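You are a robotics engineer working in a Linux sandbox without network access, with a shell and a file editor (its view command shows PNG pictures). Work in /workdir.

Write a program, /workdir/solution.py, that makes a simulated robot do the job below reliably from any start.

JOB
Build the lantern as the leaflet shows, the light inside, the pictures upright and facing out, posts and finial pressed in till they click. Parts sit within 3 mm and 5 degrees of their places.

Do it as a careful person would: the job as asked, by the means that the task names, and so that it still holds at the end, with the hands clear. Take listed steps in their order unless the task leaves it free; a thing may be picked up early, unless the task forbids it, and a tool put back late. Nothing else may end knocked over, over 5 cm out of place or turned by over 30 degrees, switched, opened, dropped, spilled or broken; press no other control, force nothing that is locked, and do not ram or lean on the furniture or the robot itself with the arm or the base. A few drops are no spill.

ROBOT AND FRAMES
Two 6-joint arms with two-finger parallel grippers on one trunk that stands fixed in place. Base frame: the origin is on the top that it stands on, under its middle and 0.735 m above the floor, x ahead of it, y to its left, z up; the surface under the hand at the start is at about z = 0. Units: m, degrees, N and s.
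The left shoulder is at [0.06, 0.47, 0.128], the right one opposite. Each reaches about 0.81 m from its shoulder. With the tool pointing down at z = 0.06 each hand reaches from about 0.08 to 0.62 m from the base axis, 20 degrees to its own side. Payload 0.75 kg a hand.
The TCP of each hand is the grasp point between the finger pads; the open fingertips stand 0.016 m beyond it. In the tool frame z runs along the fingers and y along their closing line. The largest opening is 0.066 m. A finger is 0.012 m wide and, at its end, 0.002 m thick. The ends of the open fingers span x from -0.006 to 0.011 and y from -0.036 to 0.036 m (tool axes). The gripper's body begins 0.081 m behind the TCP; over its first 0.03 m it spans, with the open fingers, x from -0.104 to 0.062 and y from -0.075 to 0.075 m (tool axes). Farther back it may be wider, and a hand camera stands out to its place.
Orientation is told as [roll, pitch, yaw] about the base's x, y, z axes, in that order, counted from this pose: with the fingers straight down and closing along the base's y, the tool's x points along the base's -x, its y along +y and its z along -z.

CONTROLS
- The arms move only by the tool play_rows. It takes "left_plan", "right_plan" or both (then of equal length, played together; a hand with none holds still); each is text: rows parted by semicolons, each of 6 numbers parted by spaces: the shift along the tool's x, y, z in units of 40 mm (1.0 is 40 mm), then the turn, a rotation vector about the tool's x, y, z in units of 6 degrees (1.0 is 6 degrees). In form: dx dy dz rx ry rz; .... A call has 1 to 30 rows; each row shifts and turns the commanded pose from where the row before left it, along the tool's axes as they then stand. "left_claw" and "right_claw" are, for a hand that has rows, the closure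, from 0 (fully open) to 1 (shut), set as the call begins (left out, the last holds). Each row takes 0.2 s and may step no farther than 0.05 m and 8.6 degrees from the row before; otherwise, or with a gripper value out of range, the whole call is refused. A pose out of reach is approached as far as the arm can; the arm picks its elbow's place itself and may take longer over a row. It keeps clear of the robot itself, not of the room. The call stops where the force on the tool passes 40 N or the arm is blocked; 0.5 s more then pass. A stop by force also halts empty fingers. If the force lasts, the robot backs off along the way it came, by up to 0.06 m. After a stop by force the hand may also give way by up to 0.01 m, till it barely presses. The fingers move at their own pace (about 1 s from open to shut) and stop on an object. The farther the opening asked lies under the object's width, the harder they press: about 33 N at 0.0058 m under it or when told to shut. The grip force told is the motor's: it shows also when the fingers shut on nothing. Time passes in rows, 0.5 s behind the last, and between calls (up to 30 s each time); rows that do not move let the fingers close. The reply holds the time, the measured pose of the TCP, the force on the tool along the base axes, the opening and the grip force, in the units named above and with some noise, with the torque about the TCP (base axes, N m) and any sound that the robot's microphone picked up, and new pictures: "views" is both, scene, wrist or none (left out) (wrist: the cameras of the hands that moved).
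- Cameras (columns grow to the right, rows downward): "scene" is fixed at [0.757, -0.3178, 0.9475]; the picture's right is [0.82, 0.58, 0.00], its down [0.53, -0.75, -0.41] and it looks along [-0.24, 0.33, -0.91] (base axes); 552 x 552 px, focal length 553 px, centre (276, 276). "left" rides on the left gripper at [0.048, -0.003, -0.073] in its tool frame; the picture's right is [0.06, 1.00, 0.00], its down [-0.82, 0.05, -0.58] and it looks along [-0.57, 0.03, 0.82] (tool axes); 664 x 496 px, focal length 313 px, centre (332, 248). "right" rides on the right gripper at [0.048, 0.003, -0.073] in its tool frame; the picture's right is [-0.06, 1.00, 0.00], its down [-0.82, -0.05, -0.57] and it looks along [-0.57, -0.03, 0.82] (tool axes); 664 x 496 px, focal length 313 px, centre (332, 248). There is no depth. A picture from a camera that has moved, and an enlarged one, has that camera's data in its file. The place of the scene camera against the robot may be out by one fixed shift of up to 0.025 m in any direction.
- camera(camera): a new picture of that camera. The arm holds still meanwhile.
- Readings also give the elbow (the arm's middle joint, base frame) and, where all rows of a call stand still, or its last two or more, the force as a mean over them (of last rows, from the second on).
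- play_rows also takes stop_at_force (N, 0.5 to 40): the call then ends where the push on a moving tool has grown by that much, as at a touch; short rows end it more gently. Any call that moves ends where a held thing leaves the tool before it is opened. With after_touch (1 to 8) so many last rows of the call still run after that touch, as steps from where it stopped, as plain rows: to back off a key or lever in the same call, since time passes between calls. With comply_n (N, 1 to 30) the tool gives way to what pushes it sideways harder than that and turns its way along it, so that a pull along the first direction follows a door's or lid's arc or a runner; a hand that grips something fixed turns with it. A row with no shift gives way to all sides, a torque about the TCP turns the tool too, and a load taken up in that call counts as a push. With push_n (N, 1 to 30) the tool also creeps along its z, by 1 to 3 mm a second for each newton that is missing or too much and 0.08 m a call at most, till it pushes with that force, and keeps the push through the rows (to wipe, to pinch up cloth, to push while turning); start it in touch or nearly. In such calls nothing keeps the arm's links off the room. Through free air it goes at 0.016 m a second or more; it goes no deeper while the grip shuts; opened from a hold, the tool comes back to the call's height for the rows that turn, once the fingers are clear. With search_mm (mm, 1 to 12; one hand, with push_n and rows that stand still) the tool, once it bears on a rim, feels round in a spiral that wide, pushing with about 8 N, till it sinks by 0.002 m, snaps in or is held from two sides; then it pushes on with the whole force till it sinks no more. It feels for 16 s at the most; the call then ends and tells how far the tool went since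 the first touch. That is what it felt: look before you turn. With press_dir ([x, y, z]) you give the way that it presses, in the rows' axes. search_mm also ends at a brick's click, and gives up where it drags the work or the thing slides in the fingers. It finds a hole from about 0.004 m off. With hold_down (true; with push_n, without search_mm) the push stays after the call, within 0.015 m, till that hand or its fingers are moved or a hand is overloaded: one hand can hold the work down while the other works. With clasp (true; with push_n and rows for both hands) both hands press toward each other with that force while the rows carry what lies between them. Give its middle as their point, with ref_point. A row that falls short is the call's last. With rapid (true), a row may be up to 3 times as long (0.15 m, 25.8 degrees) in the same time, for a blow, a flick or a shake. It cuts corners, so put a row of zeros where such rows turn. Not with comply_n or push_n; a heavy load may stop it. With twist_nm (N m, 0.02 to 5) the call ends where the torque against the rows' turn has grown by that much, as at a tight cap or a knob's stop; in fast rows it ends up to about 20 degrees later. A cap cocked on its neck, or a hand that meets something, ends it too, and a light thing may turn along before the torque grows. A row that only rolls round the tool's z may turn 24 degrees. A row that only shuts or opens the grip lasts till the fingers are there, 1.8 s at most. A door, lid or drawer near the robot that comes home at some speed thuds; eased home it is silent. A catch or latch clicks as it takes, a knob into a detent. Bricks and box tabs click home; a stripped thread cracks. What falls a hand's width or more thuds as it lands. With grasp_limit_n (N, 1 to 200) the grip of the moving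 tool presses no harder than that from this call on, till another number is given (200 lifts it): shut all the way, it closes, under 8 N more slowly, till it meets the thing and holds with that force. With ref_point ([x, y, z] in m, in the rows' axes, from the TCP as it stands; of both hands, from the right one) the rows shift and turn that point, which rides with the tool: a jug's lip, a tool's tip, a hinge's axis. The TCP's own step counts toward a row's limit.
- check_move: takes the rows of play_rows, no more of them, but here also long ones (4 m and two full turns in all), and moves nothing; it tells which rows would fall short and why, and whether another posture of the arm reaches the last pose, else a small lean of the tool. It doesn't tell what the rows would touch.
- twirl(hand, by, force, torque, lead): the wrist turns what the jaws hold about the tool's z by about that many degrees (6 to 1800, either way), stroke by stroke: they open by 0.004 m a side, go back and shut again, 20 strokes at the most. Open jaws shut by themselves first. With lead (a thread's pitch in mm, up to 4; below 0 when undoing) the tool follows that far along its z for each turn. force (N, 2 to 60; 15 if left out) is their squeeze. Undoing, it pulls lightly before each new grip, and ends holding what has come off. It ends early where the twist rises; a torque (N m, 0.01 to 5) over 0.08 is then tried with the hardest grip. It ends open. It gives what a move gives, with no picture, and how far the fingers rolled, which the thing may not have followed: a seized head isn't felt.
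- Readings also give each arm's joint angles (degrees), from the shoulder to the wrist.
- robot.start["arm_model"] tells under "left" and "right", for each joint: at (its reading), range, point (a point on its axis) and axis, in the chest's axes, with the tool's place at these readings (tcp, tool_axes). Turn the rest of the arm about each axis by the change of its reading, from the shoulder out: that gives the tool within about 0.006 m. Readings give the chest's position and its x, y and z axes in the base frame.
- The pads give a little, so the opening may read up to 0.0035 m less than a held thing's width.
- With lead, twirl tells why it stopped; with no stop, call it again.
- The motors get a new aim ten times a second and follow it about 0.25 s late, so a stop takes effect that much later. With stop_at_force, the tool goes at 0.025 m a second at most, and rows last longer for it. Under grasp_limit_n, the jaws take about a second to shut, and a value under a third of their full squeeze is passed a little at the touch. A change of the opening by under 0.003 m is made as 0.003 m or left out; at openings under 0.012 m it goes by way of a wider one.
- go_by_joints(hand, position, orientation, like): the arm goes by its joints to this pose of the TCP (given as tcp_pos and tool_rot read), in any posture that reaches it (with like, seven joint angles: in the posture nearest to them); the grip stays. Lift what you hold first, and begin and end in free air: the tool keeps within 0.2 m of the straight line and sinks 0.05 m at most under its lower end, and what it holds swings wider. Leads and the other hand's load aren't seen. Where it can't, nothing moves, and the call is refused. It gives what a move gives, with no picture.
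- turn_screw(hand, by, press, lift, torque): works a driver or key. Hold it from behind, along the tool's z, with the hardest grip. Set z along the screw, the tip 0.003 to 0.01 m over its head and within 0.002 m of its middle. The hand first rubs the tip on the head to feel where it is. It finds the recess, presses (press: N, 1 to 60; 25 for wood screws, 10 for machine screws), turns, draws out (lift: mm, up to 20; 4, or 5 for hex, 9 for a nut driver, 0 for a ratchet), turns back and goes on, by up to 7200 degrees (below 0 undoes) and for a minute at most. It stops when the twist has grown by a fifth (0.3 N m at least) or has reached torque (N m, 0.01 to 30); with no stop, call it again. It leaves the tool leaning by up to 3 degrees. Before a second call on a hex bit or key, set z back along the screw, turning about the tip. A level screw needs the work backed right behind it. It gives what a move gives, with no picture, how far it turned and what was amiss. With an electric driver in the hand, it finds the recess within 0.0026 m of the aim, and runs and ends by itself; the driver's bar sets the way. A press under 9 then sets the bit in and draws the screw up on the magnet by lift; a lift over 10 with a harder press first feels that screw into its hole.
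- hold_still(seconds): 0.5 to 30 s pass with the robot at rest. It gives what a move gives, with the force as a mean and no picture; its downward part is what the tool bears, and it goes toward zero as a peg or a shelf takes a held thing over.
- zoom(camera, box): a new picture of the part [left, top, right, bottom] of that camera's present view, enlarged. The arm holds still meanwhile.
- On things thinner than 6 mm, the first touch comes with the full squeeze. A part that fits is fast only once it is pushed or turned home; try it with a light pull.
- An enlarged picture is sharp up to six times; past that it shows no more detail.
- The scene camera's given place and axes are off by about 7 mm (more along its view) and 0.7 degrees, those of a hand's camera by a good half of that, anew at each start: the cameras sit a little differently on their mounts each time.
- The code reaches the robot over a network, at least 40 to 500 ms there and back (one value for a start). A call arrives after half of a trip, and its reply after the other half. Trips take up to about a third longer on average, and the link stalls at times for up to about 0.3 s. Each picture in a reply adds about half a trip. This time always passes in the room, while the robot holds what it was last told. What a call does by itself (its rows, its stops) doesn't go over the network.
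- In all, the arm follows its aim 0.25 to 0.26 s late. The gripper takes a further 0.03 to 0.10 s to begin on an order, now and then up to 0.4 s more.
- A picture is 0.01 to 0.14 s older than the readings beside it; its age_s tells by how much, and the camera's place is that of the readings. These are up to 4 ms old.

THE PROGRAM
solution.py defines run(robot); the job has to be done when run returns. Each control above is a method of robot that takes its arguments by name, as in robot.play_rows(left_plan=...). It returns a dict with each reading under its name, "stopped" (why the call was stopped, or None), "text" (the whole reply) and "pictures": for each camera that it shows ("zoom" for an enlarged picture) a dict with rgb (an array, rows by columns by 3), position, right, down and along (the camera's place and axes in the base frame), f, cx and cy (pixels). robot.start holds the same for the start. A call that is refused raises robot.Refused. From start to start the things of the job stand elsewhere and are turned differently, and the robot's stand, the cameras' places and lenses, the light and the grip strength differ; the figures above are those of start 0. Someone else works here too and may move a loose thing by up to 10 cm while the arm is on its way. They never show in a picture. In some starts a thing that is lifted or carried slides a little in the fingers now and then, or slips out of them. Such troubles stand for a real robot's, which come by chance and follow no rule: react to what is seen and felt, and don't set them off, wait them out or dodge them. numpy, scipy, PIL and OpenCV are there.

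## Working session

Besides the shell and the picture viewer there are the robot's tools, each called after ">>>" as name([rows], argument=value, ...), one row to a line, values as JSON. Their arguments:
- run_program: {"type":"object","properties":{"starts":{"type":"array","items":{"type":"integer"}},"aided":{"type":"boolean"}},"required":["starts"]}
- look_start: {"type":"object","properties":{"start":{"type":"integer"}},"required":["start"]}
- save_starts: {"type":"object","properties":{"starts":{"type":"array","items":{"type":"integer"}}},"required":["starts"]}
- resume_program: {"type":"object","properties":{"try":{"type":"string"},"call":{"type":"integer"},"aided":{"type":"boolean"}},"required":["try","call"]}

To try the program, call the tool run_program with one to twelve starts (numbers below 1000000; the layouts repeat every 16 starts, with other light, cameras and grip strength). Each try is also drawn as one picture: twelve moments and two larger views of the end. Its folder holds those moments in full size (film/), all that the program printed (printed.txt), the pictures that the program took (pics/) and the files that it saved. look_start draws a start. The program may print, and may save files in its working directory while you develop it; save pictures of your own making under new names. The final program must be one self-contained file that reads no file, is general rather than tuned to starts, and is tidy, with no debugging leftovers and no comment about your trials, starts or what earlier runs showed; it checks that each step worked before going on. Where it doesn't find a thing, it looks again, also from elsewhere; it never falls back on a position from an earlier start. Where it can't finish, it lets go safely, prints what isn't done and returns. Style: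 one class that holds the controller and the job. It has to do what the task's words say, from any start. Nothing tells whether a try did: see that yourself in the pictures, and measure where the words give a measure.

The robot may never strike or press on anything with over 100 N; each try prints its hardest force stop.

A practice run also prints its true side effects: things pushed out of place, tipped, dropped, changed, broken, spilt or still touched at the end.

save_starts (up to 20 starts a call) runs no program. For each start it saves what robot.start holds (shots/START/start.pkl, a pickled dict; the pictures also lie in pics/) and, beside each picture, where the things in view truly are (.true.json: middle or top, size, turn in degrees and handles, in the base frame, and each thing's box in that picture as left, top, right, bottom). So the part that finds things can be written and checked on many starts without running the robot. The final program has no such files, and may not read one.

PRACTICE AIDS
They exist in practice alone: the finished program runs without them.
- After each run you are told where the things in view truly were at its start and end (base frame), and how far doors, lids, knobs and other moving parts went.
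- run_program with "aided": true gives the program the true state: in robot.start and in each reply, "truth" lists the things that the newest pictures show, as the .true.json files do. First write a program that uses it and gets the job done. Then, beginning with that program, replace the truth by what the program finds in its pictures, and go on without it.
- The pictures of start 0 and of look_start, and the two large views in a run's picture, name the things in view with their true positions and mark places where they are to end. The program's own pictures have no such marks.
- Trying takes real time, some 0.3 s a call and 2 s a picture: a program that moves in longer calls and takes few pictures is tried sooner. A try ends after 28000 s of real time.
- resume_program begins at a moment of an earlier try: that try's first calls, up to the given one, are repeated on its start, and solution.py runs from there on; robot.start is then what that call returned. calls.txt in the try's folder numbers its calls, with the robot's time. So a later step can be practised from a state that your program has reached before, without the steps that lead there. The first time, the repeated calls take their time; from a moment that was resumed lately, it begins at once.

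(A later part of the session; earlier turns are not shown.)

```bash
cd /workdir && cat src/g_sight.py
```

```text
    # ------------------------------------------------------------ looking

    def snap(self, camera, focus=None, radius=0.06):
        """A new view from a camera, enlarged round the focus if there is one."""
        if focus is not None:
            local, size = apply(inverse(world(camera)), focus), np.array(camera.wide.size)
            half = size * np.clip(radius * camera.wide.f / max(local[2], NEAR) / size.min(), 1 / 12, 1 / 2)
            middle = np.clip(pixels(camera.wide, local), half, size - half)
            box = np.round(np.r_[middle - half, middle + half]).astype(int).tolist()
            return view_of(self.call("zoom", camera=camera.name, box=box)["pictures"]["zoom"], camera)
        return view_of(self.call("camera", camera=camera.name)["pictures"][camera.name], camera)

    def close_ups(self, part, cameras, point=None):
        """Views of a part: whole ones from a hand that is at it, enlarged ones from farther off."""
        focus, views = apply(world(part), part.middle if point is None else point), []
        for camera in cameras:
            near = np.linalg.norm(world(camera)[:3, 3] - focus) < 0.16
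            views.append(self.snap(camera) if near else self.snap(camera, focus, part.radius + 0.04))
        return views

    def all_cameras(self):
        return [arm.camera for arm in self.arms] + [self.scene]

    def bodies(self):
        return self.things + [part for arm in self.arms for part in (*arm.fingers, arm.palm, arm.lens, arm.forearm)]

    def family(self, part):
        """A part with all that stands on it."""
        return [other for other in [self.base, *self.parts] if rides_on(other, part)]

    def measure(self, views, part=None, doubts=()):
        """Fits the hands, the cameras, the loose base and a part to the views, and learns the arms' errors."""
        bodies, base = self.bodies(), self.base
        frames = [arm.tool for arm in self.arms] + [self.scene, base] + ([part] if part else [])
        expected, before = [frame.at for frame in frames], [np.trace(arm.tool.cov) for arm in self.arms]
        self.scene.cov = self.scene.cov + spread(0.1, 0.02)
        base.cov = base.cov + doubt(base, 0.3, 0.3)
        for arm in self.arms:
            own = [view for view in views if view.camera is arm.camera]
            if own and np.trace(arm.tool.cov[:3, :3]) > (1.2 * MM) ** 2:
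                lock_on(own, bodies, arm.tool, [t for t in self.things if t is not arm.held], widening(arm.tool.cov))
        if np.trace(base.cov[:3, :3]) > (1.5 * MM) ** 2 and not base.lost:
            lock_on(views, bodies, base, self.family(base), widening(base.cov))
        if part:
            lock_on(views, bodies, part, [part], [doubt(part, *each) for each in doubts], part.good)
        result = fit(views, bodies, [(f, at, f.cov + spread(0.005, 0.001)) for f, at in zip(frames, expected)])
        share, length = support(result, self.family(base))
        if length > 60 and share < 0.6:
            for frame, at in zip(frames, expected):
                frame.at = at
            base.cov = base.cov + doubt(base, *JOLT)
            raise RuntimeError("the base is not where it was")
        for k, frame in enumerate(frames):
            frame.cov = result.cov[6 * k:6 * k + 6, 6 * k:6 * k + 6]
        for arm, unsure in zip(self.arms, before):
            if any(view.camera is arm.camera for view in views) and np.trace(arm.tool.cov) < 0.8 * unsure:
                error, noise = step_between(arm.read, arm.tool.at), arm.tool.cov + spread(0.05, 0.02)
                arm.sights = (arm.sights + [(posture(arm.shoulder, arm.q, arm.mileage), error, noise)])[-70:]
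                arm.errors = error_model(arm.sights)
        return result

    def sees(self, part, views, doubts):
        """Measures a part, and tells whether it is there; one that is hidden is taken to be."""
        expected = part.at
        if glance(views, self.bodies(), part, [part])[1] < HIDDEN:
            self.measure(views)
            return True
        there = evidence(*support(self.measure(views, part, doubts), [part])) > -1.5
        if not there:
            part.at = expected
        return there

    # ------------------------------------------------------------ watching with a free hand

    @staticmethod
    def lookouts(arm, focus):
        """Tool poses from which the hand's camera has the focus clear of its fingers."""
        mount = arm.camera.at
        sight = mount[:3, :3] @ unit((0, -0.33, 1))
        pitch = np.arctan2(sight[0], sight[2])
        for bearing, rise, distance, roll in itertools.product(
                range(0, 360, 15), (25, 35, 48, 62), (0.2, 0.27, 0.35), (0, 90, 180, 270)):
            rot = about_z(bearing * DEG) @ about_y((90 + rise) * DEG) @ about_z(roll * DEG)
            eye = focus - distance * rot[:, 2]
            rot = rot @ about_y(-pitch)
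            yield pose(eye - rot @ mount[:3, 3], rot)

    def watch(self, arm, focus, busy=()):
        """Puts the hand where its camera sees the focus past all things and past the other arm at its busy poses."""
        other, camera = self.other(arm), arm.camera
        crowd = np.vstack([self.filled(other, tool) for tool in [other.tool.at, *busy]])
        blinds = np.vstack([self.filled(other, tool) for tool in busy or [other.tool.at]])
        space, now = self.space(arm, others=crowd), joints_for(arm.shoulder, arm.tool.at)
        scene_line, tries, rated = unit(focus - self.scene.at[:3, 3]), [], []
        for tool in [arm.tool.at, *self.lookouts(arm, focus)]:
            q, eye = joints_for(arm.shoulder, tool), tool @ camera.at
            line, (u, v) = focus - eye[:3, 3], pixels(camera.wide, apply(inverse(eye), focus)) / camera.wide.size
            if in_range(q, 3 * DEG) and abs(u - 0.5) < 0.3 and 0.08 < v < 0.36 and line @ eye[:3, 2] > 0.1:
                effort = 0.3 * strain(q) + 0.8 * span(now, q) + 0.4 * (tool is not arm.tool.at)
                effort += self.setbacks(arm, q, 0.12)
                tries.append((effort + 2 * np.linalg.norm(line) + 3 * (unit(line) @ scene_line) ** 2, tool, q, line))
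        for cost, tool, q, line in sorted(tries, key=FIRST):
            if len(rated) > 5 and cost > min(rated, key=FIRST)[0]:
                break
            if self.room(space, q) > 0.035:
                ray = np.c_[focus - np.outer(np.linspace(0.03, 0.2, 18), unit(line)), np.zeros(18)]
                free = min(gaps(ray, space.boxes).min(), gap_between(ray, blinds) + 0.005)
                rated.append((cost + 3 * np.clip(1 - free / 0.012, 0, 1.5), tool))
        tool = min(rated, key=FIRST)[1] if rated else self.parking(arm)
        if tool is not arm.tool.at:
            self.travel(arm, tool)
            self.rest(arm)
            self.measure([self.snap(camera)])

    # ------------------------------------------------------------ finding the kit

    def set_kit(self):
        """Makes the model of the board and what stands on it; the leaflet's stand is a slope behind it.

        The panels lean loosely in their racks, so their edges are not used to measure anything else.
        """
        self.board = board = thing("board", np.eye(4))
        self.base = thing("base", pose(Z * 18 * MM), board)
        self.base.cov = doubt(self.base, 0.5, 0.5)
        self.posts = [thing("post", pose(np.r_[at, 11] * MM), board) for at in POST_HOLDERS]
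        self.panels = [thing("panel", pose(np.r_[at, 0] * MM), board) for at in PANEL_RACKS]
        for post, panel in zip(self.posts, self.panels):
            post.home, panel.home, panel.tracked = post.at, panel.at, False
        self.puck, self.roof, self.finial = (thing(name, np.eye(4), board) for name in ("puck", "roof", "finial"))
        self.parts = [self.puck, *self.posts, *self.panels, self.roof, self.finial]
        self.kit = [board, self.base, *self.posts, *self.panels]
        self.kit += [thing("holder", pose(np.r_[at, 0] * MM), board) for at in POST_HOLDERS + [FINIAL_HOLDER]]
        self.kit += [thing("rack", pose(np.r_[at, 0] * MM), board) for at in PANEL_RACKS]
        self.leaflet = thing("leaflet", pose((-0.195, 0, -BOARD_TOP), about_y(-27.5 * DEG)), board)

    def calibrate_camera(self, arm):
        """Finds how the hand's camera sits on its mount from the outline of the fingers."""
        camera, nominal, tries = arm.camera, arm.camera.at, []
        views = [view_of(self.robot.start["pictures"][arm.name], camera), self.snap(camera)]
        for seed in range(8):
            camera.at = nominal
            coarse(views, arm.fingers, camera, camera.cov * (1 + seed % 2), seed)
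            result = fit(views, arm.fingers, [(camera, nominal, camera.cov)], (12, 6, 4))
            tries.append((support(result, arm.fingers)[0], camera.at))
        camera.at = max(tries, key=FIRST)[1]

    def blobs(self, view, part):
        """Where patches of the part's colours lie that the model does not explain, the best in size first."""
        green, gold, wood = hues(view.rgb)
        light, bodies, camera, found = view.rgb.mean(axis=2), self.bodies(), world(view.camera), []
        shades = {GREEN: green, GOLD: gold * (light > 35),
                  WHITE: (1 - green) * (1 - wood) * (light > 1.2 * np.median(light))}
        drawn, leaflet = render(view, bodies), [k for k, body in enumerate(bodies) if body is self.leaflet]
        for tone, area in part.patches.items():
            explained = np.isin(drawn.tone, (tone, HOLE, GREY)) | np.isin(drawn.body, leaflet)
            mask = (shades[tone] > 0.5) & ~ndimage.binary_dilation(explained[drawn.face], iterations=2)
            if tone == WHITE:
                mask = ndimage.binary_opening(mask, iterations=2)
            labels, _ = ndimage.label(ndimage.binary_dilation(mask, iterations=2))
            for k, box in enumerate(ndimage.find_objects(labels)):
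                rows, columns = np.nonzero((labels[box] == k + 1) & mask[box])
                middle = columns.mean() + box[1].start, rows.mean() + box[0].start
                ray = camera[:3, :3] @ np.r_[(middle - view.centre) / view.f, 1]
                depth = (0.025 - camera[2, 3]) / min(ray[2], -1e-3)
                place, size = camera[:3, 3] + depth * ray, len(rows) * (depth / view.f) ** 2
                if 0.2 < place[0] < 0.74 and abs(place[1]) < 0.6 and area / 8 < size < area * 6:
                    found.append((abs(np.log(size / area)), place))
        return [place for _, place in sorted(found, key=FIRST)]

    def find_kit(self):
        """Finds the board by the green base on it, and ties the world frame to it."""
        board, kit = self.board, self.kit
        bodies, scene = self.bodies() + kit, (self.scene, self.scene.at, self.scene.cov)
        view, tries = self.snap(self.scene, (0.38, -0.04, 0), 0.45), []
        for place in self.blobs(view, self.base)[:5]:
            board.at = pose((*place[:2], BOARD_TOP))
            coarse([view], bodies, board, spread((12, 12, 8), (0.7, 0.7, 5)))
            tries.append((support(fit([view], bodies, [(board, board.at, spread(10, 2))]), kit)[0], board.at))
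        share, seen = max(tries, key=FIRST, default=(0, None))
        if share < 0.4:
            return False
        board.at = pose((*seen[:2, 3], BOARD_TOP), about_z(np.arctan2(seen[1, 0], seen[0, 0])))
        self.scene.at = board.at @ inverse(seen) @ self.scene.at
        on_table = board, board.at, spread((15, 15, 0.01), (0.01, 0.01, 6))
        self.scene.cov = fit([view], bodies, [scene, on_table]).cov[:6, :6]
        fit([view], bodies, [scene])
        self.things, leaflet = kit + [self.leaflet], self.leaflet
        if lock_on([view], self.bodies(), leaflet, [leaflet], widening(spread((15, 20, 1), (0.2, 0.5, 3))), 0.7) < 0.4:
            leaflet.boxes = leaflet.boxes + (0.015, 0, 0, 0.015, 0.03, 0, 0)
        leaflet.tracked = False
        return True

    def find_panel(self, panel):
        """Measures how a panel leans in its rack, and which way it faces."""
        view, = self.close_ups(panel, [self.scene])
        panel.tracked = True
        lock_on([view], self.bodies(), panel, [panel], [doubt(panel, *each) for each in LEANS], panel.good)
        self.face(panel, view)
        panel.home, panel.tracked = panel.at, False

    def face(self, panel, view):
        """Turns the model of a panel so that its x points out of the picture, if the view shows enough of a side."""
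        bodies = self.bodies()
        drawn = render(view, bodies)
        side = np.isin(drawn.body[drawn.face], [k for k, body in enumerate(bodies) if body is panel])
        light = view.rgb.mean(axis=2)[ndimage.binary_erosion(side, iterations=12)]
        if len(light) > 2000:
            pictured = np.percentile(light, 3) < 0.75 * np.percentile(light, 80)
            if pictured != ((inverse(world(panel)) @ world(view.camera))[0, 3] > 0):
                panel.at = panel.at @ pose(rot=about_z(np.pi))

    def find_hands(self):
        """Lets each hand look at the base from high up, and moves the world frame to where the arms have it."""
        for arm in self.arms:
            side = np.sign(arm.shoulder[1])
            rot = about_z(side * 90 * DEG) @ about_y(40 * DEG) @ about_z(np.pi) @ DOWN
            self.travel(arm, pose(self.board.at[:3, 3] + (-0.03, side * 0.17, 0.2), rot))
            self.measure([self.snap(arm.camera)])
        shift = np.mean([step_between(arm.tool.at, arm.read) for arm in self.arms], axis=0) * (1, 1, 0, 0, 0, 0)
        for frame in (self.board, self.scene):
            frame.at = nudged(frame.at, shift)
        for arm in self.arms:
            arm.sights = [(at, error + shift, noise) for at, error, noise in arm.sights]
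            arm.errors = error_model(arm.sights) if arm.sights else None
        self.sense()

    # ------------------------------------------------------------ finding loose parts

    def floors(self, part, place):
        """The heights of what a part may lie on at about this place: the table, the board or the base."""
        heights = [0]
        for under in (self.board, self.base):
            if under is not part and not under.lost:
                inset = (under.boxes[0, 3:5] - np.abs(apply(inverse(world(under)), place)[:2])).min()
                heights = heights * int(inset < 0.015) + [world(under)[2, 3]] * int(inset > -0.015)
        return heights

    def resting(self, part, place, eye):
        """The poses in which a part may rest on the line from an eye to a place, each with its slack."""
        for floor in self.floors(part, place):
            for tilt, height, yaws, slack in part.rests:
                middle = place + (eye - place) * (floor + height * MM - place[2]) / (eye - place)[2]
                for yaw in yaws:
                    at = pose(middle, about_z(yaw * DEG) @ about_y(tilt * DEG)) @ pose(-part.middle)
                    yield inverse(self.board.at) @ at, slack

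    def recognise(self, part, place, views):
        """Tries the ways a part can rest at about this place, keeps the likeliest, and tells the best support."""
        family, part.tracked, wide = self.family(part), True, 5 + 40 * part.radius
        bodies = [body for body in self.bodies() if not rides_on(body, part)] + family
        tools = [(arm.tool, arm.tool.at, arm.tool.cov) for arm in self.arms if arm.camera is views[0].camera]

        def tried(expected, slack):
            (mm, deg), part.at = slack, expected
            cov = doubt(part, (wide, wide, mm), (deg, deg, 14))
            coarse(views, bodies, part, cov)
            share, length = support(fit(views, bodies, [(part, expected, cov), *tools]), family)
            for tool, at, _ in tools:
                tool.at = at
            off = step_between(expected, part.at)
            odds = evidence(share, length) - (deg + off @ np.linalg.solve(cov, off)) / 4
            return odds, share * (length > HIDDEN), part.at, slack

        tries = [tried(*rest) for rest in self.resting(part, place, world(views[-1].camera)[:3, 3])]
        if part.name == "post":
            _, _, at, slack = max(tries, key=FIRST)
            tries.append(tried(at @ pose(2 * part.middle, turn(X * np.pi)), slack))
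        part.at, part.cov = max(tries, key=FIRST)[2], doubt(part, 2, 3)
        return max(share for _, share, _, _ in tries)

    def spot(self, part, views):
        """Looks for a loose part in the views, and enters it in the model if it is there."""
        self.things = [item for item in self.things if not rides_on(item, part)]
        part.parent, part.lost, tries = self.board, True, []
        for view, place in ((view, place) for view in views for place in self.blobs(view, part)[:4]):
            tries.append((self.recognise(part, place, [self.snap(view.camera, place, part.radius + 0.03)]), part.at))
            if tries[-1][0] > part.good:
                break
        share, part.at = max(tries, key=FIRST, default=(0, part.at))
        if sure(part, share):
            self.things += self.family(part)
            part.lost = part.studied = part.tracked = False

    def two_views(self, part):
        """Close views of where the model has a part, from the nearest free hand and from the scene camera."""
        place = apply(world(part), part.middle)
        arm = min(self.arms, key=lambda each: np.linalg.norm(place - each.shoulder) + bool(each.held))
        self.watch(arm, place)
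        return [self.snap(camera, place, part.radius + 0.03) for camera in (arm.camera, self.scene)]

    def study(self, part):
        """Looks at a part from a hand as well, since one view leaves its place and tilt in doubt."""
        views = self.two_views(part)
        part.lost, part.studied = not sure(part, self.recognise(part, apply(world(part), part.middle), views)), True
        for view in views * (part.name == "panel"):
            self.face(part, view)

    def haunts(self, part):
        """Where a lost part is looked for first: in and on a seat that it was taken to, and where it came from."""
        rises = () if part.seat is None else (0, 0.85 * part.entry)
        seats = [(self.base, shifted(part.seat, Z * rise)) for rise in rises]
        return seats if part.home is None else seats + [(self.board, part.home)]

    def retrace(self, part, parent, at):
        """Looks for a lost part at a pose, and enters it in the model if it is there."""
        self.things = [item for item in self.things if item is not part] + [part]
        part.parent, part.at, part.tracked = parent, at, False
        views = self.two_views(part)
        bodies, part.tracked = self.bodies(), True
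        lock_on(views, bodies, part, [part], [doubt(part, *each) for each in STRAYS[:2]], part.good)
        share, length = glance(views, bodies, part, [part])
        part.lost = not sure(part, share * (length > HIDDEN))
        part.seated = parent is self.base and not part.lost and self.sits(part)

    def scene_views(self):
        middle = self.board.at[:3, 3]
        return [self.snap(self.scene, middle + (0, side * 0.22, 0), 0.3) for side in (-1, 1)]

    def search_views(self):
        """Ever more views of the table: as it is, with the arms out of the way, then from the hands."""
        yield from self.scene_views()
        for arm in self.arms:
            self.park(arm)
        yield from self.scene_views()
        for out, ahead in itertools.product((0.26, 0.08), (0.1, -0.1)):
            for arm in self.arms:
                self.watch(arm, apply(self.board.at, (ahead, np.sign(arm.shoulder[1]) * out, 0)))
                yield self.snap(arm.camera)

    def in_place(self, part):
        """Whether the scene camera leaves the part where the model has it."""
        share, length = glance(self.close_ups(part, [self.scene]), self.bodies(), part, self.family(part))
        return length < 15 or share > 0.45

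    def review(self):
        """Checks that the loose things still lie where the model has them, and looks for those that do not."""
        for part in (self.base, self.puck, self.roof, self.finial):
            if part.parent is self.board and not part.lost:
                part.lost = not self.in_place(part)
        for part in (self.base, *self.parts):
            for parent, at in self.haunts(part):
                if part.lost:
                    self.retrace(part, parent, at)
            if part.lost:
                self.spot(part, self.search_views())
        for part in (self.base, *self.parts):
            if not part.studied:
                self.study(part)
```

```bash
cd /workdir && cat src/a_head.py src/c_parts.py; cat zexp.py; cat zdev.py; cat off.py; cat build.sh show.sh
```

```text
"""Builds the lantern kit with two soft arms.

Every part has a small solid model. Fitting the edges of these models to the pictures tells
where the parts and the hands truly are; the arms are then steered by what is left to go.
"""
import contextlib
import itertools
from collections import Counter
from operator import attrgetter, itemgetter
from types import SimpleNamespace

import cv2
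import numpy as np
from scipy import ndimage
from scipy.linalg import block_diag
from scipy.sparse.csgraph import dijkstra
from scipy.spatial.distance import cdist
from scipy.spatial.transform import Rotation

MM = 0.001
DEG = np.pi / 180
HANDS = ("left", "right")
X, Y, Z = np.eye(3)
DOWN = np.diag([-1.0, 1.0, -1.0])
FIRST, COST = itemgetter(0), attrgetter("cost")
SETBACKS = RuntimeError, np.linalg.LinAlgError


# ---------------------------------------------------------------- poses

def unit(v):
    return np.asarray(v, float) / max(np.linalg.norm(v), 1e-12)


def turn(vector):
    """Rotation matrix of a rotation vector."""
    return cv2.Rodrigues(np.asarray(vector, float))[0]


def turn_vector(rot):
    return Rotation.from_matrix(rot).as_rotvec()


def about_z(a):
    c, s = np.cos(a), np.sin(a)
    return np.array([[c, -s, 0], [s, c, 0], [0, 0, 1]])


def about_y(a):
    c, s = np.cos(a), np.sin(a)
    return np.array([[c, 0, s], [0, 1, 0], [-s, 0, c]])


def pose(place=(0, 0, 0), rot=None):
    out = np.eye(4)
    out[:3, 3] = place
    if rot is not None:
        out[:3, :3] = rot
    return out


def inverse(a):
    return pose(-a[:3, :3].T @ a[:3, 3], a[:3, :3].T)


def apply(a, points):
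    return np.asarray(points, float) @ a[:3, :3].T + a[:3, 3]


def shifted(a, shift):
    return pose(a[:3, 3] + shift, a[:3, :3])


def nudged(a, step):
    """The pose shifted by step[:3] and turned about its own origin by step[3:]."""
    return pose(a[:3, 3] + step[:3], turn(step[3:]) @ a[:3, :3])


def step_between(a, b):
    return np.r_[b[:3, 3] - a[:3, 3], turn_vector(b[:3, :3] @ a[:3, :3].T)]


def pivoted(lever):
    """Takes a small step about a pivot to the step of a frame that lies a lever away from it."""
    return np.block([[np.eye(3), np.cross(lever, np.eye(3))], [np.zeros((3, 3)), np.eye(3)]])


def spread(mm, deg):
    """Covariance of a pose from its uncertainties in mm and degrees."""
    return np.diag(np.r_[np.broadcast_to(mm, 3) * MM, np.broadcast_to(deg, 3) * DEG] ** 2)


def node(name, at, mesh=None, parent=None, **more):
    """A frame in the world, with the solid that it carries; `at` is its pose in the parent."""
    return SimpleNamespace(name=name, at=at, mesh=mesh, parent=parent, **more)


def world(item):
    return item.at if item.parent is None else world(item.parent) @ item.at


def rides_on(item, other):
    return item is not None and (item is other or rides_on(item.parent, other))




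# ---------------------------------------------------------------- the kit (mm)

PITCH, POST_BODY, PANEL_SIZE, ROOF_TOP = 38.0, 80.0, (3.1, 67.2, 79.0), 37.3
CORNERS = oblong(PITCH)
ALL_ROUND, QUARTER_ROUND = range(0, 360, 30), range(0, 90, 30)
# The slack in a resting part's height (mm) and tilt (degrees).
FLAT, LYING, LEANING = (0.3, 1), (0.8, 3), (5, 9)


def kind(faces, boxes, **more):
    """A solid to look for, with boxes (low, high, corner radius) to keep clear of.

    A loose part also has: the areas of its coloured patches, the share of its outline that a good fit finds, its
    middle and radius, the ways it can rest (tilt, height of the middle, yaws, slack), the width at which it is
    gripped, how many turns about its axis are alike, and how deep it enters its seat. One that clicks has the
    push (N) that a grip on its sides can give, and the height of a ledge on which the fingertips can bear instead.
    """
    boxes = np.array([np.r_[np.add(low, high) / 2, np.subtract(high, low) / 2, corner] for low, high, corner in boxes])
    return dict(mesh=mesh_of(faces), boxes=boxes * MM, **more)


def column(half, low, high, corner=0.0):
    return (-half, -half, low), (half, half, high), corner


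def board_kind():
    wood = solid([ring(oblong(149.8, 299.5), z) for z in (-11, -3.5)], WOOD)
    return kind(wood + [(BOARD, [ring(oblong(146.5, 297), 0)])], [((-150, -300, -11), (150, 300, 0), 0)])


def base_kind():
    sockets = [[ring(oblong(h), z, at) for h, z in ((5.38, 0), (4.17, -1.6), (4.17, -11))] for at in CORNERS]
    recess = [ring(circle(r, 32), z) for r, z in ((24, 0), (22.5, -1.3), (22.5, -10))]
    body = [ring(oblong(h, corner=c), z) for h, c, z in ((52, 6, -18), (52, 6, -10.01), (50, 4, -10), (50, 4, 0))]
    faces = solid(body, GREEN, sockets + [recess]) + pit(recess, GREEN)
    return kind(faces + [face for socket in sockets for face in pit(socket, HOLE)], [column(52, -18, 0, 6)],
                patches={GREEN: 0.011}, good=0.85, middle=Z * 20 * MM, radius=0.09,
                rests=[(0, 38, ALL_ROUND, FLAT)])


def post_kind():
    def section(half):
        side = np.array([(8, -half), (4, -half), (4, half), (8, half), (8, 8)])
        return np.vstack([side @ turn(Z * k * np.pi / 2)[:2, :2].T for k in range(4)])

    body = solid([ring(section(h), z) for h, z in ((1.85, 0), (1.85, POST_BODY - 3.1), (3.35, POST_BODY))], GREEN)
    pin = lathe([(3.1, POST_BODY), (3.1, POST_BODY + 5), (1.5, POST_BODY + 7)], GREEN, 16)
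    tenon = solid([ring(oblong(h), z) for h, z in ((2.8, -9), (4, -7.5), (4, 0))], GREEN)
    return kind(body + pin + tenon, [column(8, 0, POST_BODY), column(3.5, -9, POST_BODY + 7)],
                patches={GREEN: 0.0016}, good=0.76, middle=Z * 40 * MM, radius=0.05,
                rests=[(90, 8, ALL_ROUND, LYING), (78, 15, ALL_ROUND, LEANING), (102, 15, ALL_ROUND, LEANING),
                       (0, 51, QUARTER_ROUND, LYING)],
                width=0.016, turns=4, entry=0.009, push=36, ledge=POST_BODY)


def roof_kind():
    holes = [[ring(circle(3.6, 12), z, at) for z in (5, 0)] for at in CORNERS]
    plate = solid([ring(oblong(52, corner=6), z) for z in (0, 5)], GREEN, holes)
    cap = solid([ring(oblong(31), 5), ring(oblong(14), 22)], GREEN)
    bore = [ring(circle(r, 16), ROOF_TOP - depth) for r, depth in ((5, 0), (4.1, 1.3), (4.1, 11))]
    neck = lathe([(12, 22), (12, ROOF_TOP)], GREEN, pits=[bore])
    faces = plate + cap + neck + pit(bore, HOLE) + [face for hole in holes for face in walls(hole, HOLE)]
    return kind(faces, [column(52, 0, 5, 6), column(27, 5, 12), column(21, 12, 17), column(15, 17, 22),
                        column(12, 22, ROOF_TOP, 12)],
                patches={GREEN: 0.011}, good=0.85, middle=Z * 10 * MM, radius=0.075,
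                rests=[(0, 10, QUARTER_ROUND, FLAT), (0, 12, QUARTER_ROUND, LEANING)],
                width=0.024, turns=4, entry=0.007)


def puck_kind():
    faces = lathe([(22, 0), (22, 22.4)], WHITE, 32) + lathe([(9.1, 22.4), (7.8, 28), (4.6, 32)], GOLD, 16)
    return kind(faces, [column(22, 0, 22.4, 22), column(9, 22.4, 34, 9)],
                patches={GOLD: 2.5e-4, WHITE: 0.0018}, good=0.8, middle=Z * 20 * MM, radius=0.03,
                rests=[(0, 20, (0, 5), FLAT), (22, 25, ALL_ROUND[::2], LEANING), (90, 22, ALL_ROUND, LEANING)],
                width=0.044, turns=48, entry=0.01)


def finial_kind():
    profile = [(2.6, -9), (3.9, -7.5), (3.9, 0), (9, 0), (9, 10), (7, 13), (4, 13.2), (6.7, 15.6),
               (7.8, 19.6), (6, 24.6), (1, 27)]
    return kind(lathe(profile, GOLD, 16), [column(4, -9, 0, 4), column(9, 0, 13, 9), column(7.5, 13, 26, 7.5)],
                patches={GOLD: 4e-4}, good=0.78, middle=Z * 10 * MM, radius=0.02,
                rests=[(91, 9, ALL_ROUND, LYING), (70, 11, ALL_ROUND, LEANING), (112, 11, ALL_ROUND, LEANING)],
                width=0.018, turns=48, entry=0.009, push=20, ledge=13)


def block_kind(size, tone, corner=0.0):
    x, y, z = size
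    return kind(solid([ring(oblong(x / 2, y / 2, corner), level) for level in (0, z)], tone),
                [((-x / 2, -y / 2, 0), (x / 2, y / 2, z), corner)])


def panel_kind():
    return block_kind(PANEL_SIZE, WHITE) | dict(
        patches={WHITE: 0.005}, good=0.9, middle=Z * 40 * MM, radius=0.05,
        rests=[(50, 27, ALL_ROUND, LEANING), (20, 38, ALL_ROUND, LEANING), (0, 40, ALL_ROUND[:6], LYING),
               (90, 1.5, ALL_ROUND[:6], FLAT)],
        width=0.003, turns=1, entry=0.08)


KINDS = dict(board=board_kind(), base=base_kind(), post=post_kind(), roof=roof_kind(), puck=puck_kind(),
             finial=finial_kind(), panel=panel_kind(),
             holder=block_kind((24, 24, 11), GREY, 2), rack=block_kind((10.2, 75, 14), BLACK),
             leaflet=kind(block((-4, -205, 0), (0, 205, 310), WHITE), [((-50, -212, 0), (4, 212, 315), 0)]))

# Places on the board, from the middle of its top.
POST_HOLDERS = [(x, y) for y in (-125, -195) for x in (7, 85)]
PANEL_RACKS = [(x, y) for y in (128.1, 230.3) for x in (0, 85)]
FINIAL_HOLDER = (-95, 130)
BOARD_TOP = 11 * MM


def thing(name, at, parent=None):
    return node(name, at, parent=parent, tracked=True, masks=True, cov=spread(0.3, 0.3), home=None, seat=None,
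                lost=False, studied=True, clicked=False, seated=False, **KINDS[name])


def doubt(part, mm, deg):
    """Covariance of a part's pose, in its parent's axes.

    The base stands flat, round parts are not spun, and what is held turns about the fingertips.
    """
    axis = np.r_[0, 0, 0, part.at[:3, 2]]
    keep = np.eye(6) - 0.99 * np.outer(axis, axis) * (part.name in ("puck", "finial"))
    if part.name == "base":
        keep = np.diag((1, 1, 0.005, 0.005, 0.005, 1))
    if part.parent.name in HANDS:
        keep = pivoted(part.at[:3, 3] - PINCH) @ keep
    return keep @ spread(mm, deg) @ keep.T


# ---------------------------------------------------------------- the gripper (mm, tool frame)

PINCH = np.array([3.5, 0, 12]) * MM
WIDEST, OPENING, RELEASE = 0.066, 0.016, 0.012
BACK, LIFT, HOVER, SLIDE = 0.04, 0.035, 0.024, 0.03
HEADROOM = 0.04
PLAIN, DETOUR = 7, 2.5
# How far (mm, degrees) a part may be off, in the order tried: in the fingers, where it lies, in a rack, in its seat.
SLIDES = [((1, 0.5, 1), (1, 2, 1)), ((4, 0.6, 4), (2, 10, 4)), ((10, 1, 10), (10, 20, 10))]
STRAYS = [(1.5, 2), (4, 6), (8, 12)]
LEANS = [((0.5, 1.5, 0.5), (0.5, 3, 1)), ((1.5, 3, 1), (1, 8, 2))]
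SEATINGS = [((0.7, 0.7, 2), 1.5), ((2, 2, 5), 4)]
JOLT = 2, 2
TRIES, DARING = 8, 6 * MM
CLICKING, HANDED_OVER = ("post", "finial"), ("post", "panel")
# Depth of a panel's leading corner in its groove (mm), its shift toward the other post (mm), and its slant (degrees).
PANEL_ENTRY = [(-4, 1.2, 5), (-2, 1.2, 5), (0, 1.2, 5), (1.5, 1, 5), (3, 0, 5), (4, -1, 5), (5.5, -1.8, 5),
               (7, -2.2, 5), (9, -2.2, 4), (11, -1.8, 3), (13, -1, 2)]


def pinch(point, bearing, tilt, roll=0):
    """The tool's pose on a part when it pinches a point; a positive tilt has the camera on top."""
    rot = about_z(bearing * DEG) @ turn(X * roll * DEG) @ about_y(tilt * DEG) @ DOWN
    return pose(np.multiply(point, MM) - rot @ PINCH, rot)


def leaning(tilt):
    return (tilt / 50) ** 2 + np.clip(-tilt / 30, 0, 1)


def over_ledge(height, tilt):
    """The pinch on a part's axis that has the lowest corner of the fingertips just over a ledge."""
    return pinch((0, 0, height + 1.5 + 4 * np.cos(tilt * DEG) + 5 * np.sin(abs(tilt) * DEG)), 0, tilt)


# (dislike, tool pose on the part)
GRIPS = dict(
    puck=[(leaning(tilt) + abs(roll) / 4, pinch((0, 0, 19), 0, tilt, roll))
          for tilt in range(-65, 66, 5) for roll in (0, -12, 12)]
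    + [(leaning(tilt) + 7, pinch((0, 0, 23), bearing, tilt, roll))
       for tilt in range(-60, 61, 2) if abs(tilt) > 30 for bearing in (0, 2.5, 5) for roll in (-9, 9)],
    post=[(leaning(tilt), pinch((0, 0, 66), 0, tilt)) for tilt in range(-120, 121, 10)]
    + [(5, pinch((0, 0, z), 0, tilt)) for z in (40, 14) for tilt in range(-150, 151, 15)],
    roof=[(leaning(tilt), pinch((0, 0, 31), bearing, tilt))
          for tilt in range(-50, 51, 10) for bearing in range(0, 90, 15)],
    finial=[(leaning(tilt) / 2, pinch((0, 0, 9), 0, tilt)) for tilt in range(-140, 141, 10)]
    + [(leaning(tilt) / 2 + abs(roll) / 6, pinch((0, 0, 5), 0, tilt, roll))
       for tilt in range(-150, 151, 10) for roll in (-30, -15, 15, 30)],
    panel=[((slant / 70) ** 2 + abs(y) / 60 + 0.3 * (side * (square + slant) < 0),
            pinch((0, y, z), 90 * side, side * (square + slant)))
           for y, z, square in ((0, 69, 0), (20, 69, 15), (-20, 69, -15), (24, 42, 90), (-24, 42, -90), (0, 10, 180))
           for slant in range(-75, 76, 15) for side in (1, -1)])


def finger_section(back):
    """Low x, high x, inner y and outer y of a finger that far back from its tip."""
    x0, x1 = -1.35 - 0.372 * min(back, 68), 8.65 + 0.198 * min(back, 68) + np.interp(back, (28, 42, 70), (0, 8, 3))
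    return x0, x1, min(0.104 * back, 7), min(1.1 + 0.446 * back, 26)


def finger_mesh(side, backs):
    rings = []
    for back in backs:
        x0, x1, y0, y1 = finger_section(back)
        rings.append(ring([(x1, y1 * side), (x0, y1 * side), (x0, y0 * side), (x1, y0 * side)][::side], 16 - back))
    return mesh_of(solid(rings, BLACK))


def finger_balls():
    balls = []
    for back in (1, 4, 8, 13, 19, 26, 34, 43, 53, 64, 77, 90):
        x0, x1, y0, y1 = finger_section(back)
        radius = (y1 - y0) / 2 + 0.3
        balls += [(x, (y0 + y1) / 2, 16 - back, radius) for x in np.linspace(x0 + radius, x1 - radius, 3)]
    return np.array(balls) * MM


FINGER_BALLS = finger_balls()
PALM_BALLS = MM * np.array(
    [(x, y, -92, 13) for x in (-10, 10) for y in np.linspace(-54, 54, 7)]
    + [(x, y, z, 7) for x in (-16, 0, 16) for y in (-69, 69) for z in (-87, -98)]
    + [(x, y, z, 16) for x, z in ((-96, -111), (-78, -119)) for y in (-9, 9)]
    + [(51, 0, -79, 13), (34, 0, -88, 10), (-55, 0, -122, 16), (-32, 0, -122, 20),
       (0, 0, -125, 30), (0, 0, -160, 31), (0, 0, -200, 38)])
PALM = mesh_of(block((-23, -75, -104), (23, 75, -81), BLACK) + block((-110, -22, -134), (-45, 22, -96), BLACK)
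               + block((-45, -25, -225), (28, 25, -104), BLACK))
LENS = mesh_of(block((30, -9, -90), (62, 9, -69), BLACK))
FOREARM = mesh_of(block((-30, -30, -20), (30, 30, 300), BLACK))


def finger_pair(gap):
    finger = FINGER_BALLS + (0, gap / 2, 0, 0)
    return finger, finger * (1, -1, 1, 1)


def hand_balls(gap):
    """Balls (x, y, z, radius) that fill the gripper."""
    return np.vstack([*finger_pair(gap), PALM_BALLS])


def part_balls(part):
    """Points on the edges of a part's boxes, as balls without a radius."""
    points = []
    for box in part.boxes:
        half = box[3:6] - 0.3 * box[6] * (X + Y)
        steps = [np.linspace(-h, h, 2 + int(h / 0.012)) for h in half]
        points += [(*(box[:3] + p), 0) for p in itertools.product(*steps) if np.isclose(np.abs(p), half).sum() > 1]
    return np.array(points)


def placed(at, balls):
    return np.c_[apply(at, balls[:, :3]), balls[:, 3]]


def boxes_of(things):
    """The things' boxes in the world: axes, middles, half sizes and corner radii."""
    rows = [(world(t)[:3, :3], apply(world(t), box[:3]), box[3:6], box[6]) for t in things for box in t.boxes]
    return [np.array(v) for v in zip(*rows)]


def gaps(balls, boxes, table=True):
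    """How far each ball is from the nearest box or the table."""
    axes, middles, halves, corners = boxes
    local = balls[:, :3] @ np.hstack(axes) - np.einsum("bi,bij->bj", middles, axes).ravel()
    beyond = np.abs(local.reshape(len(balls), -1, 3)) - halves
    x, y, z = beyond[..., 0] + corners, beyond[..., 1] + corners, beyond[..., 2]
    flat = np.hypot(np.maximum(x, 0), np.maximum(y, 0)) + np.minimum(np.maximum(x, y), 0) - corners
    apart = np.hypot(np.maximum(flat, 0), np.maximum(z, 0)) + np.minimum(np.maximum(flat, z), 0)
    return np.minimum(apart.min(axis=1), balls[:, 2] if table else np.inf) - balls[:, 3]


def gap_between(a, b):
    return (cdist(a[:, :3], b[:, :3]) - a[:, 3:] - b[:, 3]).min()
RESUME=None
for _n in 'retrace travel watch spot study glide land press take reach_for let_go hand_over lay_down carry enter press_home recover set_aside keep_in_reach'.split(): wrap(_n)
import sys
_inst=B.install
def _install(self,part,seat):
    checkpoint(self,part.name); log('=========== INSTALL',part.name,short(seat)); return _inst(self,part,seat)
B.install=_install
_off=B.off_seat
def _off_seat(self,part,seat):
    r=_off(self,part,seat); who=sys._getframe(1).f_code.co_name
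    if who=='gauge': who=sys._getframe(2).f_code.co_name
    log('   '+dict(enter='MISS',set_in='IN',slide_in='IN',sits='SEATED').get(who,who),p6(r)); return r
B.off_seat=_off_seat
_gl=glance
def glance(views,bodies,item,wanted):
    r=_gl(views,bodies,item,wanted)
    if sys._getframe(1).f_code.co_name in ('in_place','retrace') or r[1]<HIDDEN: log('glance',item.name,'%.2f/%d'%r)
    return r
_lk=lock_on
def lock_on(views,bodies,item,wanted,ranges,enough=0.8):
    r=_lk(views,bodies,item,wanted,ranges,enough); lv=[k for k,c in enumerate(ranges) if c is item.cov][0]
    if lv: log('   WIDE',item.name,lv,'%.2f'%r)
    return r
def a_face(self,r,pre,panel): log('FACE',ppose(panel.at))
wrap('find_panel',a_face)
def a_plan(self,r,pre,part,seat):
    if sys._getframe(2).f_code.co_name in('fetch','keep_in_reach'): log('  plan',part.name,r and '%s %.1f %s'%(r.arm.name,r.cost,'' if r.then is None else 'relay'))
wrap('plan',a_plan)
def main(self): self.build()


# ================= development hooks (not part of the final program) =================
import os, pickle, time, builtins, traceback
exec(open('/workdir/dev.py').read())
_LOG = open('log.txt', 'w'); _N = [0]; _T0 = time.time(); _SELF = [None]; _CALLS = [0]
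def log(*a):
    _LOG.write('[%d t%.0f] ' % (_CALLS[0], _SELF[0].state.get('time_s', 0) if _SELF[0] else 0) + ' '.join(str(x) for x in a) + '\n'); _LOG.flush()
def print(*a):
    log('PRINT', *a); builtins.print(*a)
def p6(d): return '(%.1f %.1f %.1f | %.1f %.1f %.1f)' % (*(d[:3] / MM), *(d[3:] / DEG))
def ppose(T): return '[%.1f %.1f %.1f | z %.2f %.2f %.2f y %.2f %.2f %.2f]' % (*(T[:3, 3] / MM), *T[:3, 2], *T[:3, 1])
def short(x):
    if isinstance(x, SimpleNamespace): return getattr(x, 'name', 'ns')
    if isinstance(x, np.ndarray) and x.shape == (4, 4): return ppose(x)
    if isinstance(x, (list, tuple)): return '[' + ','.join(short(v) for v in x[:4]) + ']'
    if isinstance(x, float): return '%.4g' % x
    if isinstance(x, np.ndarray): return str((x * 1000).round(1)) if x.size < 7 else 'arr'
    return str(x)
B = LanternBuilder
def wrap(name, after=None):
    f = getattr(B, name, None)
    if f is None: return
    def g(self, *a, **k):
        _SELF[0] = self
        if after is None: log('>', name, *[short(x) for x in a], *['%s=%s' % (n, short(v)) for n, v in k.items()])
        pre = {id(x): x.at.copy() for x in [m.tool for m in self.arms] + [self.scene] + self.things}
        r = f(self, *a, **k)
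        if after: after(self, r, pre, *a, **k)
        elif r is not None: log('<', name, short(r))
        return r
    setattr(B, name, g)
def save_ov(r, tag):
    os.makedirs('ov', exist_ok=True); _N[0] += 1
    for k in range(len(r.scans)):
        cv2.imwrite('ov/%03d_%d_%s_%s.jpg' % (_N[0], k, r.scans[k].view.camera.name, tag), overlay(r, k), [cv2.IMWRITE_JPEG_QUALITY, 85])
    return _N[0]
def a_measure(self, r, pre, views, *a, **k):
    n = save_ov(r, 'm')
    log('measure #%d' % n, ' '.join('%s:%.2f/%d' % (v.camera.name, *support(r, self.things, v)) for v in views), 'lantern %.2f/%d' % support(r, self.family(self.base)))
    for f in r.free:
        d = step_between(pre.get(id(f), f.at), f.at)
        if np.abs(d).max() > 1e-5 and (f is not self.scene or np.abs(d).max() > 1e-3):
            log('    ', f.name, 'moved', p6(d), 'sd', p6(np.sqrt(np.diag(f.cov))), *(['sup %.2f/%d' % support(r, [f]), ppose(world(f))] if f.mesh else []))
def a_call(self, r, pre, control, **k):
    _CALLS[0] += 1
    extra = {n: v for n, v in r.items() if n not in self.robot.start and n not in ('pictures', 'taken') and 'mean force' not in n and 'joints allow' not in n and 'of its own' not in n and 'stops so far' not in n}
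    if r.get('stopped') or extra or 'reach' in r['text']: log('CALL', control, r.get('stopped'), extra, [l for l in r['text'].split('\n') if 'reach' in l])
def a_drive(self, r, pre, arm, path, *a, **k):
    log('  drive', arm.name, len(path), 'rows; miss deg', ((arm.q - path[-1]) / DEG).round(2), 'mm', ((chain(arm.shoulder, arm.q)[0] - chain(arm.shoulder, path[-1])[0])[:3, 3] / MM).round(1), 'q', (arm.q / DEG).round(0), 'F', arm.force)
def a_settle(self, r, pre, arm, tool, point=PINCH, *a, **k):
    log('  settled', arm.name, p6(step_between(tool @ pose(point), arm.tool.at @ pose(point))))
def a_recognise(self, r, pre, part, place, views):
    q = fit(views, [b for b in self.bodies() if not rides_on(b, part)] + self.family(part), [(part, part.at, spread(.01, .01))], (6,))
    log('recognise #%d' % save_ov(q, part.name), part.name, len(views), place.round(3), '%.2f' % r, ppose(world(part)))
def a_claw(self, r, pre, arm, gap, **k): log('  claw', arm.name, '%.1f -> %.1f' % (gap / MM, arm.gap / MM), self.state[arm.name + '_finger_force'])
for _n, _a in dict(measure=a_measure, call=a_call, drive=a_drive, recognise=a_recognise, claw=a_claw).items(): wrap(_n, _a)
exec(open('/workdir/zexp.py').read())
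def checkpoint(self, tag):
    os.makedirs('ck', exist_ok=True)
    pickle.dump(({**{k: v for k, v in vars(self).items() if k != 'robot'}, 'state': {k: v for k, v in self.state.items() if k != 'pictures'}}, _N[0]), open('ck/%d.pkl' % _CALLS[0], 'wb')); log('CHECKPOINT', tag, _CALLS[0])
def run(robot):
    self = B.__new__(B) if RESUME else B(robot); _SELF[0] = self
    try:
        if RESUME:
            self.robot = robot; self.state = dict(robot.start); log('resumed', list(robot.start))
            state, _N[0] = pickle.load(open('/workdir/runs/%s/ck/%d.pkl' % RESUME, 'rb')); vars(self).update(state); self.state.update(robot.start); _CALLS[0] = RESUME[1]; self.sense()
        main(self)
    except Exception:
        log(traceback.format_exc()); print(traceback.format_exc().strip().split('\n')[-1])
    pickle.dump([(a.shoulder, a.sights, a.rests) for a in self.arms], open('arms.pkl', 'wb'))
    print('real %.0f s, cpu %.0f s' % (time.time() - _T0, time.process_time()))
import glob,pickle,json,time,sys
open('/tmp/all.py','w').write(''.join(open(f).read() for f in sorted(glob.glob('/workdir/src/*.py')))); exec(compile(open('/tmp/all.py').read(),'/tmp/all.py','exec'))
exec(open('/workdir/dev.py').read())
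def log(*a): pass
def p6(d): return '(%.1f %.1f %.1f | %.1f %.1f %.1f)' % (*(d[:3] / MM), *(d[3:] / DEG))
def ppose(T): return '[%.1f %.1f %.1f | z %.2f %.2f %.2f y %.2f %.2f %.2f]' % (*(T[:3, 3] / MM), *T[:3, 2], *T[:3, 1])
def fake(n):
    S=pickle.load(open('/workdir/shots/%d/start.pkl'%n,'rb')); self=LanternBuilder(SimpleNamespace(start=S))
    T={}
    for f in glob.glob('/workdir/shots/%d/pics/*.true.json'%n):
        for t in json.load(open(f))['things']: T[t['name']]=t
    T.setdefault('lantern base',dict(centre=[.47,-.02,0])); self.board.at=pose((*T['lantern base']['centre'][:2],BOARD_TOP)); self.things=self.kit+[self.leaflet]
    if 'leaflet' in T: self.leaflet.at=inverse(self.board.at)@pose((*T['leaflet']['centre'][:2],0),about_z((T['leaflet']['yaw']-90)*DEG))@pose(X*.0955,about_y(-27.5*DEG))
    t=T['lantern roof']; self.roof.at=pose(t['centre'],about_z(t['yaw']*DEG))@pose(-Z*.019)
    t=T['light puck']; self.puck.at=pose(t['centre'],about_y(t['tilt']*DEG))@pose(-Z*.017)
    t=T.get('finial',dict(centre=[.5,.1,.02],yaw=0,tilt=90)); self.finial.at=pose(t['centre'],about_z((t['yaw']+90)*DEG)@about_y(t['tilt']*DEG))@pose(-Z*.009)
    self.things+=[self.roof,self.puck,self.finial]
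    for p in (self.roof,self.puck,self.finial): p.at=inverse(self.board.at)@p.at
    for a in self.arms: put(self,a,self.parking(a))
    return self
def put(self,a,T):
    self.state[a.name+'_tcp_pos']=T[:3,3]; self.state[a.name+'_tool_rot']=Rotation.from_matrix(T[:3,:3]@DOWN).as_euler('xyz',degrees=True); self.sense()
def ck(run,call):
    self=LanternBuilder.__new__(LanternBuilder); vars(self).update(pickle.load(open('/workdir/runs/%s/ck/%d.pkl'%(run,call),'rb'))[0]); return self
#!/bin/bash
cd /workdir; cat src/*.py > solution.py
if [ "$1" = dev ]; then python3 - <<'P'
s=open('zdev.py').read().replace("exec(open('/workdir/zexp.py').read())",open('zexp.py').read()).replace("exec(open('/workdir/dev.py').read())",open('dev.py').read())
open('solution.py','a').write(s)
P
fi
python3 -m py_compile solution.py && wc -l solution.py
show () 
{ 
    grep -v "drive\|^\[[0-9]* t[0-9]*\]      \(left\|right\|scene\|base\) moved" runs/$1/log.txt | awk -v a=$2 -v b=$3 '{n=substr($1,2)+0} n>=a && n<=b' | cut -c1-${4:-185}
}
```

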